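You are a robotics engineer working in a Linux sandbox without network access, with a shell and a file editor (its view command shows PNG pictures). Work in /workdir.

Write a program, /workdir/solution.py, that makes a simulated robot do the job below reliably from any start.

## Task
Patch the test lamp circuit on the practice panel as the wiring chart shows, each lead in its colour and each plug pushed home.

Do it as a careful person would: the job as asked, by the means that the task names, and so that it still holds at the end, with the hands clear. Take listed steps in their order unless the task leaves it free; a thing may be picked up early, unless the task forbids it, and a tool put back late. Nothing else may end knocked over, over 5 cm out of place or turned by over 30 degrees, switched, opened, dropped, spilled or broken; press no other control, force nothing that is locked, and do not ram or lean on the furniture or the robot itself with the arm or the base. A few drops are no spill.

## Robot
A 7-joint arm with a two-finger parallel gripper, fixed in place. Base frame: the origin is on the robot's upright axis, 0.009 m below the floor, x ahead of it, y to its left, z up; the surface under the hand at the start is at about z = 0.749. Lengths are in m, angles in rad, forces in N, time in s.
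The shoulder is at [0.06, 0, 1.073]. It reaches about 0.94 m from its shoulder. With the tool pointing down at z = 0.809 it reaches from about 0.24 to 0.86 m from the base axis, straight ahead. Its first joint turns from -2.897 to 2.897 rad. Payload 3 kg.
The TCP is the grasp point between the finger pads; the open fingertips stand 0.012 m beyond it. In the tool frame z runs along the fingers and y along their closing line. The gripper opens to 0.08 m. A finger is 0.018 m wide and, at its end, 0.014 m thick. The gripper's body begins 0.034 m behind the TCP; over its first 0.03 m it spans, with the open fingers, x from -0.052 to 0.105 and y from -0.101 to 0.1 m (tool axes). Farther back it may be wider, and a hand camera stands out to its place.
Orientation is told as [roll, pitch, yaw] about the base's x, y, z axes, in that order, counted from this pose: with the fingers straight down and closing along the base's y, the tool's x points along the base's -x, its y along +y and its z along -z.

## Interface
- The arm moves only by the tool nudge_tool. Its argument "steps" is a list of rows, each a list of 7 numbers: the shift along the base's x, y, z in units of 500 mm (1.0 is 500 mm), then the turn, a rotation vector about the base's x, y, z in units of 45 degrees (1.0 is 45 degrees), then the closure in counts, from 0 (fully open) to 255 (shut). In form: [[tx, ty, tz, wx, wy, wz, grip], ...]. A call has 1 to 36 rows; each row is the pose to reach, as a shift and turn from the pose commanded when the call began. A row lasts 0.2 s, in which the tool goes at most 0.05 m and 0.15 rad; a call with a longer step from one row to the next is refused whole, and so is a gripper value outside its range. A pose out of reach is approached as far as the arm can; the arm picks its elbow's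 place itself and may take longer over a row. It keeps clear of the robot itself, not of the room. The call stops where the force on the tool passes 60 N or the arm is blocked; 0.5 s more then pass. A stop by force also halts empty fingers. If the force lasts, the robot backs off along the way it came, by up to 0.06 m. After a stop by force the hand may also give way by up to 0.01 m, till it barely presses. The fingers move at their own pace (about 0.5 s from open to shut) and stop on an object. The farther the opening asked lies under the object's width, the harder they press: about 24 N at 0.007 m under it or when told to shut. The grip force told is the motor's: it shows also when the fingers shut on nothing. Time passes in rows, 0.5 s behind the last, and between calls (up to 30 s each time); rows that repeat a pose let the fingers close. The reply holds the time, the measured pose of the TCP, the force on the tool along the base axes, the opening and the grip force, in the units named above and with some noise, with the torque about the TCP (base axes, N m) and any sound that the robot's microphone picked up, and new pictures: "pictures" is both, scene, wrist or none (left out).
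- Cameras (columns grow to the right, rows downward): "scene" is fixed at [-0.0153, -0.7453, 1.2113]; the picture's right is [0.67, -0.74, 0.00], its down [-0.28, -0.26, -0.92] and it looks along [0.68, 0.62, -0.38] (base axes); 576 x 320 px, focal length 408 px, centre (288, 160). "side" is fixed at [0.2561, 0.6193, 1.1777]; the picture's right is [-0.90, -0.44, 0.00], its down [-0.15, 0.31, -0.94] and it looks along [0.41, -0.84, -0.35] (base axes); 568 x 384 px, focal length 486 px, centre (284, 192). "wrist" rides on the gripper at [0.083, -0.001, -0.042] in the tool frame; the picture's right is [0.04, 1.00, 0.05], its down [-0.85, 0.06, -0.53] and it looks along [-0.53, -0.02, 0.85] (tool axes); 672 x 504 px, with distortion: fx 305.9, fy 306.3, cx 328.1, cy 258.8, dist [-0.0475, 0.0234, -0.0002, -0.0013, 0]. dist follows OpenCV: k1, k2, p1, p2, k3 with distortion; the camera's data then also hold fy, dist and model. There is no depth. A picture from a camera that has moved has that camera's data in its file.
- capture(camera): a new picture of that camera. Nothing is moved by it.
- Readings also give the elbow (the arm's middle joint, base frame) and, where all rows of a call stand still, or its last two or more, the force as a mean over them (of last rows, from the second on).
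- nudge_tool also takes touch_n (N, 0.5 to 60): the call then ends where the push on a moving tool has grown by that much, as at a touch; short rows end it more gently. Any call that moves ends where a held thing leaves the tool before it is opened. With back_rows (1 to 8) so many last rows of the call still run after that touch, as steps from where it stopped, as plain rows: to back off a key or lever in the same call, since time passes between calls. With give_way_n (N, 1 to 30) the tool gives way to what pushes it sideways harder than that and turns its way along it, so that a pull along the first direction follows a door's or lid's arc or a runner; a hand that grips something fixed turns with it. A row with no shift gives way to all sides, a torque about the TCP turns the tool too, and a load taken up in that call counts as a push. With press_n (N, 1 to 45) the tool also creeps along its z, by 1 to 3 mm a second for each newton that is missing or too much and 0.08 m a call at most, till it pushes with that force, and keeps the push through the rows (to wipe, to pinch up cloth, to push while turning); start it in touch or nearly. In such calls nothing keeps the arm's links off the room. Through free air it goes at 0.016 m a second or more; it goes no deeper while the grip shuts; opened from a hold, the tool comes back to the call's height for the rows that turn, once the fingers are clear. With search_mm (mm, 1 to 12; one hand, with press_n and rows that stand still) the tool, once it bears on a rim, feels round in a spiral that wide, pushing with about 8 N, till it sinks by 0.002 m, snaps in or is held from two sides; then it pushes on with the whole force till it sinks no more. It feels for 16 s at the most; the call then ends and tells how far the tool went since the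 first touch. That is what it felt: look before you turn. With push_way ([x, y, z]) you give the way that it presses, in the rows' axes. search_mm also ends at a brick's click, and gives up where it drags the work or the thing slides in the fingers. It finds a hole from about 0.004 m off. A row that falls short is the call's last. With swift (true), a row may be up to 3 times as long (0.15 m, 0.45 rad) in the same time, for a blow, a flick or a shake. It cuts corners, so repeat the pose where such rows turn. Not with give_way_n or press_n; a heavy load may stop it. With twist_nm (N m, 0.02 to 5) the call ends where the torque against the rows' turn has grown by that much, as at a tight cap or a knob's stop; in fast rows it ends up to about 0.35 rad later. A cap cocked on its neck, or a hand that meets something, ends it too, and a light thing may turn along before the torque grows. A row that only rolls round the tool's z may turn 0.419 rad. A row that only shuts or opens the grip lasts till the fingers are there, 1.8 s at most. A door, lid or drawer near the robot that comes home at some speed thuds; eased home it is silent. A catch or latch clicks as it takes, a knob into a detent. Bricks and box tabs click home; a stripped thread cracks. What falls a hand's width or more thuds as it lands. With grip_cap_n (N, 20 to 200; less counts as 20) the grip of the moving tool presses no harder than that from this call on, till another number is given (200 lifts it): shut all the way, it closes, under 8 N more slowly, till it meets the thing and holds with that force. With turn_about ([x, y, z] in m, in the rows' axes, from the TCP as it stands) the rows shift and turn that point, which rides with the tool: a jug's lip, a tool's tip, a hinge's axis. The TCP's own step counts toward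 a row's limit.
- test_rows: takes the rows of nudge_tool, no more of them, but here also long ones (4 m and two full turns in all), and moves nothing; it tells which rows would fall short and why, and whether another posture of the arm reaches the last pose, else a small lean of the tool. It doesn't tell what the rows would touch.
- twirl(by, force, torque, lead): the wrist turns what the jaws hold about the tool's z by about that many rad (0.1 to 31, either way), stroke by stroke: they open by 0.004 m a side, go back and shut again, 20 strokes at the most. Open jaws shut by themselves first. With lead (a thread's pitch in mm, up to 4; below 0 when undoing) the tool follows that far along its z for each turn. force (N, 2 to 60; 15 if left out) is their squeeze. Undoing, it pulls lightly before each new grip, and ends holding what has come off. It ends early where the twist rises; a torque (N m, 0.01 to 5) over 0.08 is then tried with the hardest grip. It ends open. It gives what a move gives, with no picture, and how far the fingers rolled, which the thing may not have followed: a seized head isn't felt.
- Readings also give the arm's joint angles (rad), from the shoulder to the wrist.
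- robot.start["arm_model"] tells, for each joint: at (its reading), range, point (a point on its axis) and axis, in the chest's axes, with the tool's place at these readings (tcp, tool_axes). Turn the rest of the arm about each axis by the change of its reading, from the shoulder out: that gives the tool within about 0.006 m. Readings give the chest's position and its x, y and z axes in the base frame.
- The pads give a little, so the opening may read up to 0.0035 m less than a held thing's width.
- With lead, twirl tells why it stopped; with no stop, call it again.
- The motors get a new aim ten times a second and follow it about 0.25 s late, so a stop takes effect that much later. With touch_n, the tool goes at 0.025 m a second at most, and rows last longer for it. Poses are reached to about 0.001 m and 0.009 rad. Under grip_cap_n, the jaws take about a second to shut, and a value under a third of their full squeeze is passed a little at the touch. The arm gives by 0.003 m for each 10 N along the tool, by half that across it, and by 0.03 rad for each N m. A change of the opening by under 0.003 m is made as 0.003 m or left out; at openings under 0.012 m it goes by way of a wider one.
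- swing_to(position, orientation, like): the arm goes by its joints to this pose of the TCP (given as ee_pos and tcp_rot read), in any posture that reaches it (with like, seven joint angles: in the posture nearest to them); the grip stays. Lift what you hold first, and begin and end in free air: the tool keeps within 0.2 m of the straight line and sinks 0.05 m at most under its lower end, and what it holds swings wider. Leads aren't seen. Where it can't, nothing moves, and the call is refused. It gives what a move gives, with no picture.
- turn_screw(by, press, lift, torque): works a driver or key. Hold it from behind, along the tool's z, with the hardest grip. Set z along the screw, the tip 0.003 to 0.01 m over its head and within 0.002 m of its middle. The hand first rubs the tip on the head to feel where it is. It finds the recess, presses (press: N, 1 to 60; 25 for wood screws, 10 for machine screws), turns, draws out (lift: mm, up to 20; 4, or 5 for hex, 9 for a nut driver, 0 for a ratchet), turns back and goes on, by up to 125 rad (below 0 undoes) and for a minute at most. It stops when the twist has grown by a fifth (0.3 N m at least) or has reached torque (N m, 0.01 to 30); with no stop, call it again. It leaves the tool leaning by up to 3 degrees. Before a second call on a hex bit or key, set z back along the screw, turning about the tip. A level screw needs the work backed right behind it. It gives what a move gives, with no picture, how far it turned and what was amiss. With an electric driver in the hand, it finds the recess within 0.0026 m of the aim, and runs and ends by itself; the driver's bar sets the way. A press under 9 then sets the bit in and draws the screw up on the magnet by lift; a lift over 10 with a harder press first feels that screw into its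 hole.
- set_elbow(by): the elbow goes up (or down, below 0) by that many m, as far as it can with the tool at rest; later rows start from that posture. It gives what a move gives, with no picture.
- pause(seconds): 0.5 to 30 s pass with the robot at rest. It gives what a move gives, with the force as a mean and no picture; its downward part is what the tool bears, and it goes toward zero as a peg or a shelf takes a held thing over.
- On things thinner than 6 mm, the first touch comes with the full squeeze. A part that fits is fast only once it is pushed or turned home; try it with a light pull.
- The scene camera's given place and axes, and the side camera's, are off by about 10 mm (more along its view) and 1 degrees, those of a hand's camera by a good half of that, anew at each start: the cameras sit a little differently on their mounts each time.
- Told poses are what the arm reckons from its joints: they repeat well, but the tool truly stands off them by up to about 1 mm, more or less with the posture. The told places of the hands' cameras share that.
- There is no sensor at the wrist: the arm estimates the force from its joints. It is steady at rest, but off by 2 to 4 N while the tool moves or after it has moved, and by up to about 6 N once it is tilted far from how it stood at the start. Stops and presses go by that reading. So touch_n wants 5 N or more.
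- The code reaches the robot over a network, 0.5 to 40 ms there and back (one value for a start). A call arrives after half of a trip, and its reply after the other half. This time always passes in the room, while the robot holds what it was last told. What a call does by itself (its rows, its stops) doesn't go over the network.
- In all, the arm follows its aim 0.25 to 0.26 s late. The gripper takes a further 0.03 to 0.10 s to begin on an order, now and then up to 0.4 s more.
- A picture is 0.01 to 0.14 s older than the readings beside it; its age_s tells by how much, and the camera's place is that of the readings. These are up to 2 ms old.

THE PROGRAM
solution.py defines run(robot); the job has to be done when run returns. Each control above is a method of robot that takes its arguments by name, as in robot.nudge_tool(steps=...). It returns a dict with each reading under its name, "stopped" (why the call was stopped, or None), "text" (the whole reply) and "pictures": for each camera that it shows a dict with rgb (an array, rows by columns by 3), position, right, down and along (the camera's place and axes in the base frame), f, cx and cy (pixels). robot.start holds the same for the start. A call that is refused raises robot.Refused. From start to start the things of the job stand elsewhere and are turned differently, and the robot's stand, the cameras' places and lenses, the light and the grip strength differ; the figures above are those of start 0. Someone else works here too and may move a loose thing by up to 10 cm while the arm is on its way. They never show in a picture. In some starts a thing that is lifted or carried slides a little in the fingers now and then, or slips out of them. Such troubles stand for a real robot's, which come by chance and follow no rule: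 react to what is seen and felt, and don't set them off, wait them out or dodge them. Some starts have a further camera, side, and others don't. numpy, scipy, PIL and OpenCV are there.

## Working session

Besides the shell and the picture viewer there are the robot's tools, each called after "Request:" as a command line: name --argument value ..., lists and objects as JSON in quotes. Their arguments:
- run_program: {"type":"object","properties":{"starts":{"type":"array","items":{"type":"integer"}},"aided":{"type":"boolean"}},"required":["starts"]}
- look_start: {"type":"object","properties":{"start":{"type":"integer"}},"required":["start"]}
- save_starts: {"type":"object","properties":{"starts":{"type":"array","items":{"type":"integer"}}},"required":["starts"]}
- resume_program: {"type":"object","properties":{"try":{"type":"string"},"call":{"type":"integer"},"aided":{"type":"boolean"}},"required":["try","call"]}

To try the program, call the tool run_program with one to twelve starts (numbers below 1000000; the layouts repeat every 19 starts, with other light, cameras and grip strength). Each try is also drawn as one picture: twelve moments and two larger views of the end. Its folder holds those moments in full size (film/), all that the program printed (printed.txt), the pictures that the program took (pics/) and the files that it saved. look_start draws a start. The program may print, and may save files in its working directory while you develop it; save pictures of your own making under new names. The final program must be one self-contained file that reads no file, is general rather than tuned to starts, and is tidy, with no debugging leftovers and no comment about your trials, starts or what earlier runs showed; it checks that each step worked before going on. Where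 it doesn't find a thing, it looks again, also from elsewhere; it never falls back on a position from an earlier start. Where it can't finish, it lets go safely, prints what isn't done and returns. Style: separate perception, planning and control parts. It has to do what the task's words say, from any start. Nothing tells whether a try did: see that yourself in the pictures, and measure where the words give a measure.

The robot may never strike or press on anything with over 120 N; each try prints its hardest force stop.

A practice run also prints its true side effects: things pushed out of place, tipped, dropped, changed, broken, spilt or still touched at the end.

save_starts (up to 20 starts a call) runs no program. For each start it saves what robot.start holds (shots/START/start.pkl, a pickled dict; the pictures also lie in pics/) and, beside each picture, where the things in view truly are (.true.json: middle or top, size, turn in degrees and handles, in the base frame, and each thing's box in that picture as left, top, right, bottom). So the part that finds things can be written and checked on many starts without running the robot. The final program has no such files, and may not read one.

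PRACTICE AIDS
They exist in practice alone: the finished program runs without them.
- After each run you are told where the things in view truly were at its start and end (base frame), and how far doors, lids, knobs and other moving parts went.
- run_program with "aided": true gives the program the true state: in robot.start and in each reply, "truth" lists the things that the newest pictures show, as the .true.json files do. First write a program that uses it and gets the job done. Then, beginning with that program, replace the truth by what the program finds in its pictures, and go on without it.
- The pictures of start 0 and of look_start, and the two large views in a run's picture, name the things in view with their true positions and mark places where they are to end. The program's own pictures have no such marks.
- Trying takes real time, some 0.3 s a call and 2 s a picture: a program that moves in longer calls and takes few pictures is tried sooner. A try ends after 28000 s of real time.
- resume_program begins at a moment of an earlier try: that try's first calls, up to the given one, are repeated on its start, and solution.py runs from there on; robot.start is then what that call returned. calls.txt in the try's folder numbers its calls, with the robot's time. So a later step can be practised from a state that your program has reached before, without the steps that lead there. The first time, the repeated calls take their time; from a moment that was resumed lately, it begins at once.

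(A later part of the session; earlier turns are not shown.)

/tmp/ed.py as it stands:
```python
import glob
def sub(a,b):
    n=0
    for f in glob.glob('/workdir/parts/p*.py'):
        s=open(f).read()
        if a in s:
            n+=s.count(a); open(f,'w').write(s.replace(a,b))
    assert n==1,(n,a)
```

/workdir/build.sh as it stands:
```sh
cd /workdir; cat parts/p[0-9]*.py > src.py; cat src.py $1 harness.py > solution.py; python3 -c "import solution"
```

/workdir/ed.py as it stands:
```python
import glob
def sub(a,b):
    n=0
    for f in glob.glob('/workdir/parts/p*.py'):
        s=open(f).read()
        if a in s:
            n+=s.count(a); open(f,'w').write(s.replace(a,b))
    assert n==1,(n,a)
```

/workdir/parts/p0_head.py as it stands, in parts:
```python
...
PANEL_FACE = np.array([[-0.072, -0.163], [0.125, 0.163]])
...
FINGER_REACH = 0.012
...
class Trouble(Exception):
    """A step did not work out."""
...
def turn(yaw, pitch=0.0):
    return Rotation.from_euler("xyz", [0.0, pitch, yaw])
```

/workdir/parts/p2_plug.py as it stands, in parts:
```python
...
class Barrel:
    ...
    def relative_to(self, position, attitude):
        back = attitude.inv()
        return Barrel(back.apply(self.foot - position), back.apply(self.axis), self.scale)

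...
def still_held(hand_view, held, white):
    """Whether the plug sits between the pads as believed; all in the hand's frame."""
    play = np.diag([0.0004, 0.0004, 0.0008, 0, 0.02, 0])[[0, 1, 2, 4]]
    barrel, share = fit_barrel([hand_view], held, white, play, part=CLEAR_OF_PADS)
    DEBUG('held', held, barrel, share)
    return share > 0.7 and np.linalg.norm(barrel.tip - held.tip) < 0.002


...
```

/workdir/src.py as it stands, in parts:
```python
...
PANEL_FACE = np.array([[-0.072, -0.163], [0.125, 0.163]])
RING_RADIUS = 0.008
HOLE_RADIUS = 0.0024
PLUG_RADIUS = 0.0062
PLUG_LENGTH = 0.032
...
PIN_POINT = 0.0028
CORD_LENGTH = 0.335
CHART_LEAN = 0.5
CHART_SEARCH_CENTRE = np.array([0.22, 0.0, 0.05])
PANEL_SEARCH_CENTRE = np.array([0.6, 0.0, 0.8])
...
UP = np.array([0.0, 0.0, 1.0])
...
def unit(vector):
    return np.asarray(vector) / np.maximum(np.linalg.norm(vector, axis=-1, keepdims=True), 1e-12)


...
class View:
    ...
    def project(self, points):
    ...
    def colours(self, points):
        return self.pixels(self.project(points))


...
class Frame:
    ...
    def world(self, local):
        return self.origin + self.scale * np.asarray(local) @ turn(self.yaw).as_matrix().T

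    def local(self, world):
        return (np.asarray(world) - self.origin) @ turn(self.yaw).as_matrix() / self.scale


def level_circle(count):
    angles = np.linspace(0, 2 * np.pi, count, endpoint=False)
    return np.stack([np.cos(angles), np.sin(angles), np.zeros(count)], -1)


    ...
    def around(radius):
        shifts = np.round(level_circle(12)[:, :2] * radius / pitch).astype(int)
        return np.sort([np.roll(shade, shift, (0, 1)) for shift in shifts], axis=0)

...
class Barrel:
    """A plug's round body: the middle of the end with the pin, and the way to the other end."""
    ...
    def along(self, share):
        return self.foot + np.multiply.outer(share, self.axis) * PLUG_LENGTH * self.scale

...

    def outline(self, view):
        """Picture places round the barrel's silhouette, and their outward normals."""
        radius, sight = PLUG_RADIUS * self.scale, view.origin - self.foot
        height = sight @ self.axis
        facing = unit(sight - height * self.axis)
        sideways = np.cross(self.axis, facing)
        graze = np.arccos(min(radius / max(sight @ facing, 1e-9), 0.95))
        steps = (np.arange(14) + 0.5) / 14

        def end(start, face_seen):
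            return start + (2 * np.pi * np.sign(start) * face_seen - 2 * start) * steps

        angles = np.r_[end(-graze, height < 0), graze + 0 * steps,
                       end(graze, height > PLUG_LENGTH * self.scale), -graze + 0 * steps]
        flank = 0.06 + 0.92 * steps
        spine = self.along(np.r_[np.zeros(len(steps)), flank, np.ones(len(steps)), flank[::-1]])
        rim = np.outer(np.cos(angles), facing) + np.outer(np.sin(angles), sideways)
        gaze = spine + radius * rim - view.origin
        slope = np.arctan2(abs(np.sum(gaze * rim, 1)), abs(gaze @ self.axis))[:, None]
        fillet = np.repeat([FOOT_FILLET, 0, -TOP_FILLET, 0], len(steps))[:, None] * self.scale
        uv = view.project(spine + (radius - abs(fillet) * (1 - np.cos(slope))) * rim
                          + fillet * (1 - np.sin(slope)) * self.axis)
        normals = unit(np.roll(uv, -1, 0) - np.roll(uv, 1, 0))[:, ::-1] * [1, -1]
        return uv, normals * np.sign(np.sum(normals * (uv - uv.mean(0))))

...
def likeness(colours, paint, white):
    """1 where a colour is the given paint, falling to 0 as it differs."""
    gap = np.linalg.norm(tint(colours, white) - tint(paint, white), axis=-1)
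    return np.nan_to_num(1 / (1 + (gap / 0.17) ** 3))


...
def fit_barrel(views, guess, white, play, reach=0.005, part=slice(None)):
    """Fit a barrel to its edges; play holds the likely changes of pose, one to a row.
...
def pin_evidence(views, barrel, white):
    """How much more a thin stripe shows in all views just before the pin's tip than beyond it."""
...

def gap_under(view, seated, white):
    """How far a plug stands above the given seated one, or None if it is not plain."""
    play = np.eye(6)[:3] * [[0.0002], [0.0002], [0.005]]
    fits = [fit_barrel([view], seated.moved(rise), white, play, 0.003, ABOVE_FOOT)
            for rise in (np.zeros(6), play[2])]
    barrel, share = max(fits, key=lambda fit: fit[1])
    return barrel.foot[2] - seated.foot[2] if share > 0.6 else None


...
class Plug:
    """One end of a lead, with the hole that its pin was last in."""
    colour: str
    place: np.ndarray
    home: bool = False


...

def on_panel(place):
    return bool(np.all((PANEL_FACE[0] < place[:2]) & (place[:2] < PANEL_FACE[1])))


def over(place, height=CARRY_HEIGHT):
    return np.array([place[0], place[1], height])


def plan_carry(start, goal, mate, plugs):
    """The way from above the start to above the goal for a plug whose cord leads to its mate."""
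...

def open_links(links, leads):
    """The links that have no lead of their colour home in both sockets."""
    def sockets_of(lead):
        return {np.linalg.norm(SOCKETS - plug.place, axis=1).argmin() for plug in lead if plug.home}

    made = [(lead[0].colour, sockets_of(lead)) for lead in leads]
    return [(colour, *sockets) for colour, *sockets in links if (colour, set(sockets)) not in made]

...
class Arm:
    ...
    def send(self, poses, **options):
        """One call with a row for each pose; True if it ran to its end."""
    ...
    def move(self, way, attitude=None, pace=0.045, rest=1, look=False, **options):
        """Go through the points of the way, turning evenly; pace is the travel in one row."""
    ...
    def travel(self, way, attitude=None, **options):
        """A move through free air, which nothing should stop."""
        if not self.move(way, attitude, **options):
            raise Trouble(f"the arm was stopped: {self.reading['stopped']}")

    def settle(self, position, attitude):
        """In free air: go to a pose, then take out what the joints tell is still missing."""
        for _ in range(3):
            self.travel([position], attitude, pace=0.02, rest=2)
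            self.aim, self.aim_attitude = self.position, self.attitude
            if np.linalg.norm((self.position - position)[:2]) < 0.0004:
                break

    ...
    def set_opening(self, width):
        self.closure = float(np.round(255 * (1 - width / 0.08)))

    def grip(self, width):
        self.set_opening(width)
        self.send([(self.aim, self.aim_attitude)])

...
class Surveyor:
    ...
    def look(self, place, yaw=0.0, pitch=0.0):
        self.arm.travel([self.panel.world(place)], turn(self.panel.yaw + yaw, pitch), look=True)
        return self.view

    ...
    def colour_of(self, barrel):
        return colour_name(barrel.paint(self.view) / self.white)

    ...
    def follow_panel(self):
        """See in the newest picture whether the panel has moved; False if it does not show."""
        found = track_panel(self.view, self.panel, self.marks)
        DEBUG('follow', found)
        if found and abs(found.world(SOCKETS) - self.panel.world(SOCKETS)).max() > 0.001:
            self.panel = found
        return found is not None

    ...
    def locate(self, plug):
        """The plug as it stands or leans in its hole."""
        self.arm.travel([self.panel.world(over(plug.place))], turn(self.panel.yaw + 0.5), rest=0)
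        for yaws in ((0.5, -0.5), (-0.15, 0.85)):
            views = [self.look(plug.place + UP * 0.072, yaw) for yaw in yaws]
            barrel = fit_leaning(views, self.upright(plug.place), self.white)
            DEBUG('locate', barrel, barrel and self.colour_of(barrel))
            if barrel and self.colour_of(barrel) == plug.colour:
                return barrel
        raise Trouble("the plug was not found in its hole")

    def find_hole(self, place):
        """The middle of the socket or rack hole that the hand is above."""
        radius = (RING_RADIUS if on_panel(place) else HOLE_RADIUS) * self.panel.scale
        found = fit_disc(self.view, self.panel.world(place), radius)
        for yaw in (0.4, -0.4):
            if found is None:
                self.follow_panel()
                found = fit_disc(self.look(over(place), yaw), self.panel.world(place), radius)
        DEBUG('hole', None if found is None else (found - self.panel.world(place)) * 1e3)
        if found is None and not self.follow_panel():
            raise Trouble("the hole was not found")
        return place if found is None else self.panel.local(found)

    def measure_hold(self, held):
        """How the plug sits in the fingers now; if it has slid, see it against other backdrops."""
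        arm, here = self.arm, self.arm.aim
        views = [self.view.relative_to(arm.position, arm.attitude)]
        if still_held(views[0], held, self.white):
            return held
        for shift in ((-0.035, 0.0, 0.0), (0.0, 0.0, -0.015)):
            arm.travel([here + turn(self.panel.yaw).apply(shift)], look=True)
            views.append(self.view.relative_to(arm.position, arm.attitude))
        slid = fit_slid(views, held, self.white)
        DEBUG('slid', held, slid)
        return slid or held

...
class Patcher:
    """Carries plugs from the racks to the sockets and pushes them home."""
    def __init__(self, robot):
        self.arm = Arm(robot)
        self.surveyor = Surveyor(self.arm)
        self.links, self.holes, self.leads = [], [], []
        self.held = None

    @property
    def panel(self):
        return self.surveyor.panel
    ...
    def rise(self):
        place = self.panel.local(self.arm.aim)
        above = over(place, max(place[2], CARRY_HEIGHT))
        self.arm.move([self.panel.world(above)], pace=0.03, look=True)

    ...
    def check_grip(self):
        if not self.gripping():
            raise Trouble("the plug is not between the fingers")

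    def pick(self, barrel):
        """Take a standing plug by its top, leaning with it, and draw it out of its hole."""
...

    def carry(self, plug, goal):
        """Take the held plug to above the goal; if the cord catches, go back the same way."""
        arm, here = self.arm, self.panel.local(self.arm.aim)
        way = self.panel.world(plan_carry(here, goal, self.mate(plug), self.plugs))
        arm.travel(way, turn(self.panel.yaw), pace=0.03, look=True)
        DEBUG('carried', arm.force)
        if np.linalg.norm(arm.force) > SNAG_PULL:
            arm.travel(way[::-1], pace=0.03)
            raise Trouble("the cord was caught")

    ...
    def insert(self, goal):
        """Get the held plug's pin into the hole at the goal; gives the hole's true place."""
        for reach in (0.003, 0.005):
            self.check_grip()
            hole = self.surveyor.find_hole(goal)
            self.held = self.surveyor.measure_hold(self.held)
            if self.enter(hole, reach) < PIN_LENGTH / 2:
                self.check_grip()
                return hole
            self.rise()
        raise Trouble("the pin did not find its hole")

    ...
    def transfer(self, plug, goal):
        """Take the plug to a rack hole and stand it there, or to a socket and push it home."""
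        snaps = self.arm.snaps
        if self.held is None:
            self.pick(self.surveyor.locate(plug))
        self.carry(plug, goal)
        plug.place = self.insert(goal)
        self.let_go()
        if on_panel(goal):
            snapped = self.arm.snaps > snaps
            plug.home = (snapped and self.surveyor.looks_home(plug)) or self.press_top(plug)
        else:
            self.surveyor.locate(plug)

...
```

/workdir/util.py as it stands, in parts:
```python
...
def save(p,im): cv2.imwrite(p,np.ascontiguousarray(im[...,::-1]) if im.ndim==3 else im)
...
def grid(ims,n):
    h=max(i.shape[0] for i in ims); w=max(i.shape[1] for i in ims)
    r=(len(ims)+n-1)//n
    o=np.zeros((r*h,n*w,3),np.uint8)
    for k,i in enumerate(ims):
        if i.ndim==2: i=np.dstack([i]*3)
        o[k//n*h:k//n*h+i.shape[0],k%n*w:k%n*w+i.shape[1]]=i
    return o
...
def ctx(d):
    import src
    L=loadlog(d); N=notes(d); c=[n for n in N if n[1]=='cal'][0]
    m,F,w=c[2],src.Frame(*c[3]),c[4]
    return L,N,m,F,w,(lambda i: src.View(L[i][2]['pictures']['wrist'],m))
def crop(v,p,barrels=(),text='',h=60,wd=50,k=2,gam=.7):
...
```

```bash
cd /workdir; cat bench.py; (python3 bench.py l 013_start{21,27,112,113,114,115} 015_start{212,217,220,221} | tail -12 | cut -c1-220) & (python3 bench.py g 013_start{21,27,112,113,114,115,118,121} 015_start{212,216,217,218,220,221} | tail -16 | cut -c1-220); wait
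```

```text
from util import *
from src import *
import sys
np.set_printoptions(precision=1,suppress=True,linewidth=200)
def near(r,p):
    c=[t for t in r.get('truth',[]) if 'plug' in t['name'] and np.linalg.norm(np.array(t['centre'])-p)<.012]
    return c[0] if c else None
import src
_fb=src.fit_barrel; SH=[]
def fb(*a,**k):
    r=_fb(*a,**k); SH.append(r[1]); return r
src.fit_barrel=fb
def sh():
    x=max(SH); SH.clear(); return int(x*100)
for d in sys.argv[2:]:
    L,N,m,F,w,V=ctx('runs/'+d); B=turn(F.yaw); out=[]
    H=F.world(RACK_HOLES.reshape(-1,3)); hole=None
    for n in N:
        r=L[n[0]][2]
        if n[1]=='hole': hole=np.zeros(3) if n[2] is None else n[2]/1e3
        if n[1]=='gap' and 'g' in sys.argv[1] and 'let_go' in L[n[0]][3]:
            g=gap_under(V(n[0]),Barrel(F.world(SOCKETS[n[2]])+hole,UP,F.scale),w); t=near(r,F.world(SOCKETS[n[2]])+UP*.01)
            out.append(f"{g and round(g*1e3,1)}/{t and round((t['centre'][2]-F.origin[2]-.008*F.scale)*1e3)}:{sh()}")
        if n[1]=='locate' and n[2] and 'l' in sys.argv[1]:
            h=np.r_[r['ee_pos'][:2],H[0,2]]
            b=fit_leaning([V(n[0]-1),V(n[0])],Barrel(h,UP,F.scale),w); t=near(r,h+UP*.008)
            out.append(f"{b and np.degrees(B.inv().apply(b.axis)[:2]).round().astype(int)}/{t and t['tilt']}:{sh()}")
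        if n[1]=='held' and 'h' in sys.argv[1]:
            e=Barrel(*n[2]); b=fit_held(V(n[0]),e,Rotation.from_euler('xyz',r['tcp_rot']),w); t=near(r,e.along(.25))
            out.append(f"{b and B.inv().apply(b.tip-e.tip)[[0,2]]*1e3}/{t and t['tilt']}:{sh()}")
    print(d,*out)
013_start21 [1 1]/None:88 [-1  1]/None:93 [-1  0]/None:89 [-2  1]/None:89 [0 0]/None:83 [0 0]/None:85 [-1  0]/None:89 [-7 -7]/None:85 [0 0]/None:87 [-7 -6]/None:79 [ 1 -1]/None:90 [0 0]/None:91 [0 0]/None:89 [-5  6]/None
013_start27 [0 0]/None:96 [0 1]/None:97 [0 0]/None:93 [-7  8]/None:91 [0 0]/None:89 [-7 -7]/None:85 [-1  0]/None:88 [-8 -6]/None:95 [-1  0]/None:94 [-7 -6]/None:98 [-1  1]/None:91 [-1  1]/None:91 [1 1]/None:94 [-6  5]/No
013_start112 [0 1]/None:94 [0 1]/None:93 [0 0]/None:91 [-6  7]/None:93 [0 0]/None:89 [-6 -6]/None:79 [0 1]/None:96 [-7 -5]/None:93 [-1 -1]/None:91 [-8 -6]/None:91 [0 0]/None:93 [0 1]/None:91 [0 0]/None:97 [-6 -7]/None:85
013_start113 [-1  1]/None:93 [0 1]/None:93 [0 1]/None:93 [0 0]/None:98 [-1 -1]/None:93 [0 0]/None:91 [0 0]/None:95 [-1  0]/None:89 [-1  0]/None:90 [-5 -3]/None:90 [0 1]/None:88 [0 0]/None:88 [0 0]/None:94 [-6  4]/None:75
013_start114 [0 1]/None:91 [0 1]/None:94 [0 0]/None:85 [0 1]/None:90 [0 0]/None:82 [ 0 -1]/None:84 [-1  0]/None:89 [-6 -4]/None:85 [ 0 -1]/None:84 [-7 -7]/None:89 [1 0]/None:89 [0 0]/None:85 [ 0 -1]/None:95 [-6  6]/None:
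013_start115 [0 1]/None:98 [1 1]/None:93 [0 0]/None:85 [-2 -1]/None:85 [-1  0]/None:89 [-2  1]/None:97 [-1  0]/None:87 [-7 -6]/None:88 [0 0]/None:91 [-6 -6]/None:91 [0 0]/None:91 [0 0]/None:95 [0 1]/None:94 [-5  7]/None:
015_start212 [0 1]/None:92 [0 1]/None:93 [0 0]/None:91 [-4  3]/None:92 [-1 -1]/None:80 [-3 -6]/None:80 [0 1]/None:90 [-6 -6]/None:93 [0 0]/None:86 [-7 -7]/None:89 [0 0]/None:89 [0 0]/None:84 [-1  0]/None:82 [-7  5]/None:
015_start217 [0 0]/None:91 [1 1]/None:96 [0 0]/None:88 [-4 -3]/None:84 [1 0]/None:91 [-3  2]/None:88 [-1  0]/None:91 [-7 -6]/None:90 [-1  0]/None:92 [-7 -7]/None:88 [0 0]/None:91 [0 1]/None:87 [-1 -1]/None:89 [-6  6]/Non
015_start220 [0 1]/None:86 [-3  0]/None:90 [0 0]/None:84 [-7  7]/None:90 [0 0]/None:75 [-6 -7]/None:77 [-1  1]/None:93 [-6 -7]/None:83 [0 0]/None:78 [-8 -4]/None:83 [0 0]/None:88 [0 1]/None:88 [0 0]/None:86 [-7  8]/None:
015_start221 [-1  0]/None:87 [0 1]/None:97 [0 0]/None:84 [ 0 -1]/None:89 [-1  0]/None:91 [0 1]/None:99 [-1  1]/None:92 [-7 -3]/None:86 [0 0]/None:87 [-7 -6]/None:92 [0 0]/None:83 [-1  0]/None:87 [-1  1]/None:91 [-6  6]/NTraceback (most recent call last):
  File "/workdir/bench.py", line 22, in <module>
    g=gap_under(V(n[0]),Barrel(F.world(SOCKETS[n[2]])+hole,UP,F.scale),w); t=near(r,F.world(SOCKETS[n[2]])+UP*.01)
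                                       ~~~~~~~^^^^^^
IndexError: only integers, slices (`:`), ellipsis (`...`), numpy.newaxis (`None`) and integer or boolean arrays are valid indices
```

```bash
cd /workdir; cat > /tmp/e3.py <<'E'
from ed import sub
sub('''RING_RADIUS = 0.008
''','''TABLE_LEVEL = -0.056
KIT_BLOCKS = np.array([  # x from, x to, |y| from, |y| to, top
    [-0.135, 0.140, 0.000, 0.440, -0.038],  # board
    [-0.098, -0.078, 0.190, 0.428, -0.023],  # racks
    [-0.085, 0.138, 0.000, 0.082, -0.026],  # cleats
    [-0.040, 0.090, 0.000, 0.176, -0.026],
    [-0.073, 0.125, 0.000, 0.164, 0.000],  # panel
    [-0.029, -0.007, 0.099, 0.121, 0.013],  # lamp and knob
    [-0.033, -0.002, 0.000, 0.024, 0.008],  # ammeter
    [0.071, 0.091, 0.094, 0.126, 0.009],  # switch
    [0.074, 0.088, 0.000, 0.020, 0.009]])  # fuse
RING_RADIUS = 0.008
''')
sub('''CORD_LENGTH = 0.335
''','''CORD_LENGTH = 0.335
CORD_EXIT = 0.4
''')
sub('''    def outline(self, view):
''','''    def flipped(self):
        return Barrel(self.along(1.0), -self.axis, self.scale)

    def outline(self, view):
''')
sub('''def gap_under(''','''def thick_paint(view, paint, white, near):
    """The view with each pixel telling how well the paint fills a spot thicker than a cord."""
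    size = 2 * int(0.003 * view.focal[0] / ((near - view.origin) @ view.axes[:, 2])) + 1
    like = likeness(cv2.blur(view.rgb, (3, 3)), paint, white).astype(np.float32)
    filled = cv2.erode(like, cv2.getStructuringElement(cv2.MORPH_ELLIPSE, (size, size)))
    view = copy.copy(view)
    view.rgb = np.dstack([filled] * 3)
    return view


def spot_barrels(views, places, paint, white, scale, count=4):
    """Rough barrels at those of the places which most views show thickly in the paint."""
    maps = [thick_paint(view, paint, white, places.mean(0)) for view in views]

    def painted(points):
        shown = np.nan_to_num([view.colours(points)[..., 0] for view in maps], nan=0.3)
        return np.exp(np.log(shown + 0.05).mean(0))

    axes = unit(np.vstack([level_circle(36)[:18] + UP * rise for rise in (-0.7, -0.3, 0, 0.3, 0.7)]))
    rods = axes[:, None] * np.linspace(-0.4, 0.4, 9)[:, None] * PLUG_LENGTH * scale
    scores = np.concatenate([painted(chunk) for chunk in np.array_split(places, 20)])
    places = places[np.argsort(-scores)[:300]]
    scores = painted(places[:, None, None] + rods).mean(-1)
    for _ in range(count):
        place, axis = np.unravel_index(scores.argmax(), scores.shape)
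        if scores[place, axis] > 0.2:
            DEBUG('spot', places[place], scores[place, axis])
            yield Barrel(places[place] - axes[axis] * PLUG_LENGTH * scale / 2, axes[axis], scale)
        scores[np.linalg.norm(places - places[place], axis=1) < 0.015] = 0


def cord_evidence(views, barrel, white):
    """How plainly the views show a cord leaving the barrel at the height where it should."""
    first = unit(np.cross(barrel.axis, UP))
    ways = level_circle(36)[:, :2] @ [first, np.cross(barrel.axis, first)]
    stubs = barrel.along(CORD_EXIT) + ways[:, None] * np.linspace(0.008, 0.016, 6)[:, None]
    return np.mean([likeness(view.colours(stubs), barrel.paint(view), white)
                    for view in views], axis=0).mean(1)


def fit_loose(views, guess, white):
    """The plug that lies near the guess, the right way round, and how much of its outline shows."""
    first = unit(np.cross(guess.axis, UP))
    turns = 0.25 * np.array([first, np.cross(guess.axis, first)])
    play = np.vstack([np.eye(6)[:3] * 0.005, np.c_[np.zeros((2, 3)), turns]])
    barrel, share = fit_barrel(views, guess, white, play)
    DEBUG('way', [pin_evidence(views, b, white) for b in (barrel, barrel.flipped())], [cord_evidence(views, b, white) for b in (barrel, barrel.flipped())])
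    return barrel, share


def gap_under(''')
sub('''def on_panel(place):''','''def ground(places):
    """Height of the kit or the table at each of the places."""
    x, y = places[..., 0, None], abs(places[..., 1, None])
    front, back, inner, outer, top = KIT_BLOCKS.T
    return np.where((front < x) & (x < back) & (inner <= y) & (y < outer), top, TABLE_LEVEL).max(-1)


def resting_places(around, reach, standing):
    """Places near the given one where a fallen plug's middle may be."""
    steps = np.arange(-reach, reach, 0.003)
    spots = np.array([[around[0] + x, around[1] + y, 0.0] for x in steps for y in steps])
    spots = spots[cKDTree(standing[:, :2]).query(spots[:, :2])[0] > 1.8 * PLUG_RADIUS]
    spots[:, 2] = ground(spots) + PLUG_RADIUS
    return np.vstack([spots + UP * lift for lift in (0.0, 0.005, 0.01, 0.015)])


def on_panel(place):''')
E
PYTHONPATH=. python3 /tmp/e3.py; sh build.sh; cat > t29.py <<'E'
from util import *
from src import *
import src,time
np.set_printoptions(precision=2,suppress=True,linewidth=200)
D=[]; src.DEBUG=lambda *a:D.append(a)
ims=[]
for s in range(25,35):
    L,N,m,F,w,V=ctx(f'runs/012_start{s}'); n=[n for n in N if n[1]=='drop'][0]; lo=[n for n in N if n[1]=='locate'][-1]
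    paint=Barrel(*lo[2]).paint(V(lo[0])); views=[V(len(L)-k) for k in (3,2,1)]; st=np.array([p for c,p in n[5]])
    t=time.time(); P=resting_places((n[3]+n[4])/2,.2,st); D.clear()
    fits=[fit_loose(views,g,w) for g in spot_barrels(views,P,paint,w,F.scale)]
    k=int(np.argmax([f[1] for f in fits])); b=fits[k][0]; way=[d for d in D if d[0]=='way'][k]; c=np.array(way[2])
    print(s,n[2],round(time.time()-t,1),np.array([d[2] for d in D if d[0]=='spot']),np.array([f[1] for f in fits]),F.local(b.along(.5))*1e3,np.array(way[1]),c.max(1),(c[0]-c[1]).mean().round(2))
    im=crop(views[0],b.along(.5),[b],str(s),h=40,wd=40,k=3); cc=views[0].project(b.along(.5)).astype(int); cv2.circle(im,tuple(((views[0].project(b.tip)-cc+40.5)*3).astype(int).tolist()),4,(255,0,255),1); ims.append(im)
save('v/a.png',grid(ims,5))
E
python3 t29.py
```

```text
25 yellow 0.3 [0.35 0.35 0.35 0.35] [0. 0. 0. 0.] [-814.76 -261.66 -893.73] [0. 0.] [0. 0.] 0.0
26 black 0.3 [0.35 0.35 0.35 0.35] [0. 0. 0. 0.] [-891.89  394.12 -856.42] [0. 0.] [0. 0.] 0.0
27 red 0.3 [0.35 0.35 0.35 0.35] [0. 0. 0. 0.] [-785.13   91.39 -849.1 ] [0. 0.] [0. 0.] 0.0
28 red 0.3 [0.35 0.35 0.35 0.35] [0. 0. 0. 0.] [-607.01  282.59 -809.32] [0.   0.12] [0. 0.] 0.0
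29 yellow 0.3 [0.35 0.35 0.35 0.35] [0. 0. 0. 0.] [-703.   -271.92 -868.34] [0. 0.] [0. 0.] 0.0
30 black 1.0 [0.68 0.67 0.65 0.65] [0.38 0.32 0.33 0.18] [-416.08  338.48 -855.93] [-0.08 -0.16] [1. 1.] -0.0
31 red 0.3 [0.35 0.35 0.35 0.35] [0. 0. 0. 0.] [-674.98  -68.51 -795.55] [0. 0.] [0. 0.] 0.0
32 yellow 0.3 [0.35 0.35 0.35 0.35] [0. 0. 0. 0.] [-716.19  -13.59 -825.35] [0. 0.] [0. 0.] 0.0
33 yellow 0.3 [0.35 0.35 0.35 0.35] [0. 0. 0. 0.] [-753.61 -289.3  -883.97] [0. 0.] [0. 0.] 0.0
34 blue 0.4 [0.35 0.35 0.35 0.35] [0. 0. 0. 0.] [-838.08 -191.84 -845.91] [0. 0.] [0. 0.] 0.0
```

View /workdir/v/a.png

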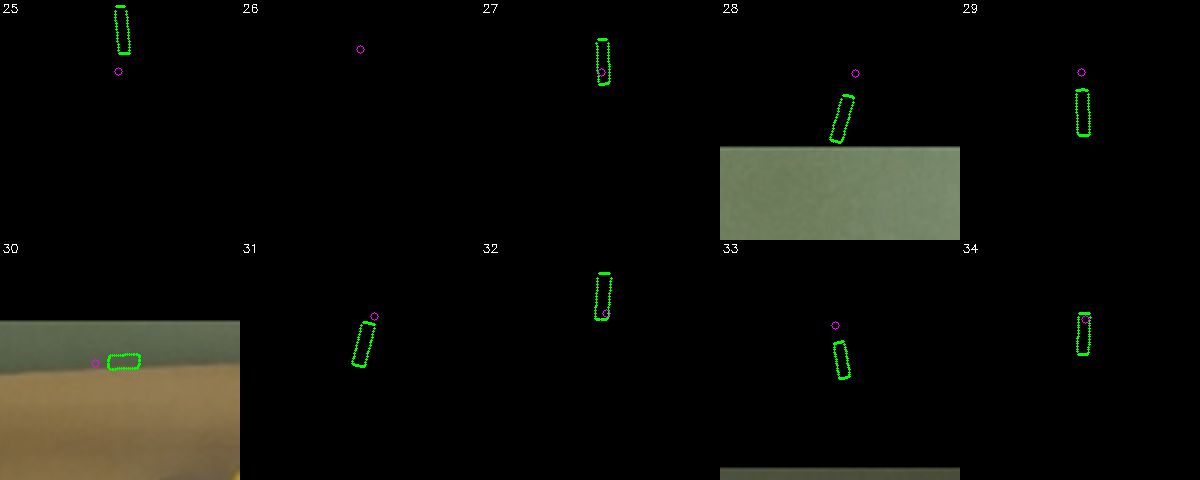

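```bash
cd /workdir; cat > /tmp/e4.py <<'E'
from ed import sub
sub('''    """The view with each pixel telling how well the paint fills a spot thicker than a cord."""
    size = 2 * int(0.003 * view.focal[0] / ((near - view.origin) @ view.axes[:, 2])) + 1
    like = likeness(cv2.blur(view.rgb, (3, 3)), paint, white).astype(np.float32)
    filled = cv2.erode(like, cv2.getStructuringElement(cv2.MORPH_ELLIPSE, (size, size)))
    view = copy.copy(view)
    view.rgb = np.dstack([filled] * 3)
    return view
''','''    """The view reduced to patches of the paint that are about as wide as a barrel."""
    def disc(radius):
        size = 2 * int(radius * view.focal[0] / np.linalg.norm(near - view.origin)) + 1
        return cv2.getStructuringElement(cv2.MORPH_ELLIPSE, (size, size))

    like = likeness(cv2.blur(view.rgb, (3, 3)), paint, white).astype(np.float32)
    too_wide = cv2.morphologyEx(like, cv2.MORPH_OPEN, disc(2.2 * PLUG_RADIUS))
    patches = copy.copy(view)
    patches.rgb = np.dstack([(cv2.erode(like, disc(PLUG_RADIUS / 2)) - too_wide).clip(0)] * 3)
    return patches
''')
sub("for view in maps], nan=0.3)","for view in maps], nan=0.1)")
E
PYTHONPATH=. python3 /tmp/e4.py; sh build.sh; sed -i 's/spot_barrels(views,P,/spot_barrels(views,F.world(P),/' t29.py; python3 t29.py
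```

```text
25 yellow 1.1 [0.71 0.53 0.38 0.31] [0.96 0.95 0.52 0.74] [ -56.59 -188.69  -32.49] [ 1.23 -0.01] [1.   0.99] 0.18
26 black 1.4 [0.37 0.35 0.35 0.34] [0.26 0.48 0.17 0.39] [ 33.28 518.09 -25.15] [-0.01  0.06] [0.98 1.  ] -0.03
27 red 1.3 [0.54 0.39 0.36 0.29] [0.82 0.68 0.65 0.56] [ -4.54 120.53  15.97] [0.16 0.54] [0.98 0.98] -0.21
28 red 1.3 [0.77 0.61 0.56 0.55] [0.93 0.93 0.64 0.58] [-37.81 113.21  13.57] [-0.02  0.61] [1. 1.] -0.1
29 yellow 1.4 [0.6  0.52 0.4  0.37] [0.81 0.3  0.24 0.46] [-111.25 -354.98  -23.47] [ 0.83 -0.06] [1.   0.99] 0.01
30 black 1.3 [0.4  0.37 0.35 0.31] [0.43 0.62 0.31 0.35] [-19.6  201.53 -30.95] [-0.08 -0.14] [0.98 0.97] -0.01
31 red 1.3 [0.68 0.4  0.37 0.29] [0.6  0.7  0.76 0.3 ] [ -87.98 -173.36  -22.98] [0.22 0.21] [0.94 0.96] -0.05
32 yellow 1.4 [0.53 0.35 0.33 0.33] [0.53 0.6  0.46 0.61] [ -48.95 -143.95   22.4 ] [0.02 0.01] [0.99 0.99] -0.01
33 yellow 1.3 [0.84 0.71 0.48 0.39] [0.96 0.89 0.77 0.51] [ -65.5  -182.04  -30.68] [ 0.25 -0.09] [1. 1.] 0.12
34 blue 1.4 [0.87 0.55 0.44 0.33] [0.86 0.57 0.51 0.29] [ -94.49 -135.66  -26.74] [ 0.32 -0.12] [0.99 1.  ] -0.01
```

View /workdir/v/a.png

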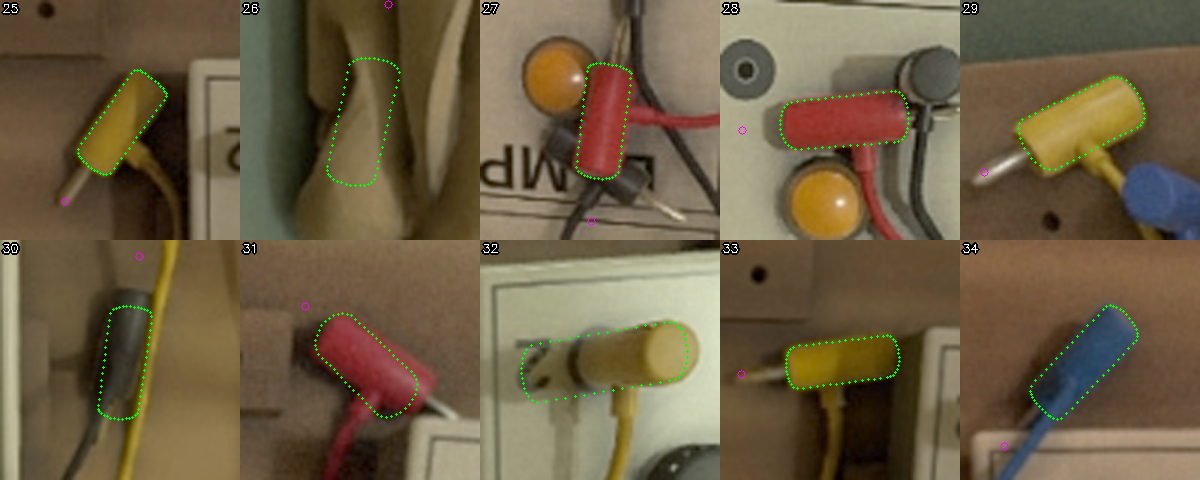

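```bash
cd /workdir; cat > /tmp/e5.py <<'E'
from ed import sub
import re
s=open('parts/p2_plug.py').read()
a,b=s.index('def cord_evidence'),s.index('def gap_under')
s=s[:a]+'''def fit_loose(views, guesses, white):
    """The plug that lies near one of the guesses, the right way round, or None."""
    fits = [(None, 0.6)]
    for guess in guesses:
        level = unit(np.cross(guess.axis, UP))
        turns = 0.25 * np.array([level, np.cross(guess.axis, level)])
        play = np.vstack([np.eye(6)[:3] * 0.005, np.c_[np.zeros((2, 3)), turns]])
        fits.append(fit_barrel(views, guess, white, play))
    barrel, _ = max(fits, key=lambda fit: fit[1])
    DEBUG('loose', barrel, [round(f[1], 2) for f in fits[1:]], barrel and [round(pin_evidence(views, b, white), 2) for b in (barrel, barrel.flipped())])
    return barrel and max(barrel, barrel.flipped(), key=lambda b: pin_evidence(views, b, white))


'''+s[b:]
open('parts/p2_plug.py','w').write(s)
sub("scale, count=4):","scale, apart, count=4):")
sub("axis=1) < 0.015] = 0","axis=1) < apart] = 0")
sub('''    home: bool = False
''','''    paint: np.ndarray = None
    home: bool = False
''')
sub('''def open_links(''','''def hand_underside(opening):
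    """Points that cover the underside of the hand, in its own frame."""
    gap = opening / 2
    patches = ((-0.009, 0.009, gap, gap + 0.014, -FINGER_REACH),  # fingertips
               (-0.010, 0.010, gap, gap + 0.020, 0.003), (-0.011, 0.011, gap, gap + 0.026, 0.018),
               (-0.024, 0.024, 0.0, 0.1, 0.034), (-0.105, 0.052, 0.0, 0.025, 0.034))  # body, camera
    return np.array([[x, side * y, z] for rear, front, inner, outer, z in patches for side in (1, -1)
                     for x in np.r_[rear:front:0.005, front] for y in np.r_[inner:outer:0.005, outer]])


def plan_grasp(panel, barrel, standing):
    """Position, attitude and opening to take a lying plug by its top end, or None if hemmed in."""
    heading = np.arctan2(barrel.axis[1], barrel.axis[0]) - panel.yaw
    pinch, plugs = barrel.along(1.0) - barrel.axis * 0.005, cKDTree(standing[:, :2])
    options = []
    for flip, skew, lean, sink in itertools.product((0, np.pi), np.linspace(-0.6, 0.6, 9),
                                                    np.linspace(-0.45, 0.45, 7), (0.008, 0.006, 0.005, 0.004)):
        yaw = (heading + flip + skew + np.pi) % (2 * np.pi) - np.pi
        attitude, opening = turn(panel.yaw + yaw, lean), 0.018 + 0.017 * abs(skew)
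        position = pinch + attitude.apply(UP) * (FINGER_REACH - sink + 0.009 * abs(np.tan(lean)))
        points = panel.local(position + attitude.apply(hand_underside(opening)))
        distance, nearest = plugs.query(points[:, :2])
        tops = np.where(distance < 1.4 * PLUG_RADIUS, standing[nearest, 2] + PLUG_LENGTH, ground(points))
        if np.all(points[:, 2] > tops) and abs(yaw) < 2.6:
            options.append((abs(skew) + abs(lean) + 0.15 * abs(yaw) - 60 * sink, position, attitude, opening))
            DEBUG('option', options[-1][0], yaw, skew, lean, sink)
    return min(options, key=lambda option: option[0])[1:] if options else None


def plan_righting(panel, held, side):
    """Tool poses that swing a plug held crosswise into line, its pin against the panel's side.

    Gives the poses, the first of them short of the panel, and how the plug is held afterwards.
    """
    sense, pivot = np.sign(held.pitch), held.along(0.8)
    lever, yaw = np.linalg.norm(held.tip - pivot), panel.yaw + sense * side * np.pi / 2
    wall = panel.world([0.0, side * (PANEL_FACE[1, 1] + 0.001), -0.009])
    poses = []
    for pitch in np.linspace(held.pitch, 0.0, 25):
        attitude = turn(yaw, -np.clip(pitch, -0.7, 0.7))
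        reach = lever * turn(0.0, pitch).apply(UP) - pivot
        poses.append((wall + attitude.apply(reach), attitude))
    outward = turn(panel.yaw).apply([0.0, side, 0.0])
    run_up = [(poses[0][0] + outward * gap, poses[0][1]) for gap in (0.012, 0.008, 0.005, 0.002)]
    return run_up + poses, Barrel(pivot - UP * np.linalg.norm(held.foot - pivot), UP, held.scale)


def open_links(''')
sub('''            if barrel and self.colour_of(barrel) == plug.colour:
                return barrel
        raise Trouble("the plug was not found in its hole")
''','''            if barrel and self.colour_of(barrel) == plug.colour:
                plug.paint = barrel.paint(self.view)
                return barrel
        return None

    def search(self, plug, around, standing):
        """The plug as it lies loose near the given place, or None."""
        def spot(views, middle, reach, apart):
            places = self.panel.world(resting_places(middle, reach, standing))
            return spot_barrels(views, places, plug.paint, self.white, self.panel.scale, apart)

        self.arm.set_opening(0.08)
        wide = [self.look((0.01, around[1] + y, 0.15), 0.0, 0.25) for y in (0.06, 0.0, -0.06)]
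        for guess in spot(wide, (0.0, around[1]), 0.2, 0.03):
            middle = self.panel.local(guess.along(0.5))
            close = [self.look(middle + UP * 0.09, yaw) for yaw in (1.3, 0.65, 0.0, -0.65, -1.3)]
            DEBUG('close', guess, plug.paint, standing)
            guesses = list(spot(close, middle, 0.025, 0.005))
            open_views = [view for view in close if guesses and likeness(guesses[0].paint(view), plug.paint, self.white) > 0.5]
            barrel = len(open_views) > 1 and fit_loose(open_views, guesses, self.white)
            if barrel:
                return barrel
        return None
''')
sub('''"""The plug as it stands or leans in its hole."""''','''"""The plug as it stands or leans in its hole, or None."""''')
sub('''    def measure_hold(self, held):
        """How the plug sits in the fingers now; if it has slid, see it against other backdrops."""''','''    def measure_hold(self, held, doubted):
        """How the plug sits in the fingers now; when in doubt, see it against other backdrops."""''')
sub("        if still_held(views[0], held, self.white):","        if not doubted and still_held(views[0], held, self.white):")
sub('''        self.held = None

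    @property
    def panel''','''        self.held, self.hold_doubted = None, False

    @property
    def panel''')
sub('''        self.held = None
        self.rise()''','''        self.held, self.hold_doubted = None, False
        self.rise()''')
sub("measure_hold(self.held)","measure_hold(self.held, self.hold_doubted)")
sub('''                return hole
            self.rise()''','''                return hole
            self.hold_doubted = True
            self.rise()''')
sub('''    def carry(self, plug, goal):''','''    def pick_up(self, plug):
        """Find a plug that has fallen, and lift it crosswise by its top end."""
        arm, mate = self.arm, self.mate(plug)
        standing = np.array([other.place for other in self.plugs if other is not plug])
        barrel = (self.surveyor.search(plug, (plug.place + mate.place) / 2, standing)
                  or self.surveyor.search(plug, mate.place / 2, standing)
                  or self.surveyor.search(plug, plug.place, standing))
        if barrel is None:
            raise Trouble("the plug was not found")
        grasp = plan_grasp(self.panel, barrel, standing)
        DEBUG('lying', barrel, grasp is not None)
        if grasp is None:
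            raise Trouble("there is no room for the fingers where the plug lies")
        position, attitude, opening = grasp
        arm.set_opening(opening)
        arm.travel([position + UP * 0.09], attitude)
        arm.settle(position + UP * 0.02, attitude)
        arm.move([position], pace=0.005, touch_n=9, look=True)
        DEBUG('at lying', (arm.position - position) * 1e3, arm.force, arm.reading['stopped'])
        if np.linalg.norm(arm.position - position) > 0.003:
            raise Trouble("the fingers met something on the way to the plug")
        arm.grip(0.0)
        self.check_grip()
        lying = barrel.relative_to(arm.position, arm.attitude)
        axis = unit(lying.axis * [1, 0, 1])
        top = lying.along(1.0) * [1, 0, 1]
        self.held = Barrel(top, -axis, barrel.scale).flipped()
        self.rise()

    def set_upright(self, plug):
        """Swing a plug that is held crosswise into line with the fingers."""
        arm = self.arm
        poses, righted = plan_righting(self.panel, self.held, np.sign(plug.place[1]))
        position, attitude = poses[0]
        arm.travel([self.panel.world(over(self.panel.local(position), 0.11))], attitude, pace=0.02)
        arm.travel([position], pace=0.02, look=True)
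        for k in range(0, len(poses), 5):
            ran = arm.send(poses[k:k + 5] + [poses[k:k + 5][-1]] * 2, pictures="wrist")
            DEBUG('swing', arm.force, (arm.position - arm.aim) * 1e3, arm.opening)
            if not ran:
                raise Trouble("the plug could not be set upright")
        self.held, self.hold_doubted = righted, True
        self.rise()
        self.surveyor.follow_panel()

    def take(self, plug):
        barrel = self.surveyor.locate(plug)
        if barrel:
            self.pick(barrel)
        else:
            self.pick_up(plug)
            self.set_upright(plug)

    def carry(self, plug, goal):''')
sub('''            self.pick(self.surveyor.locate(plug))
''','''            self.take(plug)
''')
sub('''        else:
            self.surveyor.locate(plug)
''','''        elif not self.surveyor.locate(plug):
            raise Trouble("the plug does not stand in the rack")
''')
E
PYTHONPATH=. python3 /tmp/e5.py; cat > inj3.py <<'E'

_carry = Patcher.carry
class Stop(Exception): pass
SEEN = []
def carry(self, plug, goal):
    key = (id(plug), tuple(goal))
    if key in SEEN: return _carry(self, plug, goal)
    SEEN.append(key)
    rng = np.random.default_rng(int(abs(self.arm.robot.start['pictures']['scene']['position'][0]) * 1e5) + 1000 * len(SEEN))
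    if rng.random() > RATE: return _carry(self, plug, goal)
    way = np.vstack([self.arm.aim, self.panel.world(plan_carry(plug.place, goal, self.mate(plug), self.plugs))])
    t = np.r_[0, np.cumsum(np.linalg.norm(np.diff(way, axis=0), axis=1))]
    far = rng.uniform(0.01, 0.09) if rng.random() < 0.75 else rng.uniform(0.09, t[-1])
    end = [np.interp(far, t, c) for c in way.T]
    self.arm.travel(np.vstack([way[t < far], end]), turn(self.panel.yaw), pace=0.03)
    self.arm.grip(0.03)
    print('drop', len(SEEN) - 1, round(far, 2), plug.colour)
    DEBUG('drop', plug.colour, self.panel.local(end), self.mate(plug).place, [(p.colour, p.place) for p in self.plugs if p is not plug], plug.paint)
    raise Trouble('injected')
Patcher.carry = carry
_persist = Patcher.persist
def persist(self, plug, goal):
    try: _persist(self, plug, goal)
    except Trouble: raise Stop
Patcher.persist = persist
_whole = run
RATE = 0.4
def run(robot):
    try: _whole(robot)
    except Stop: pass
E
sh build.sh inj3.py
```

```text
(no output)
```

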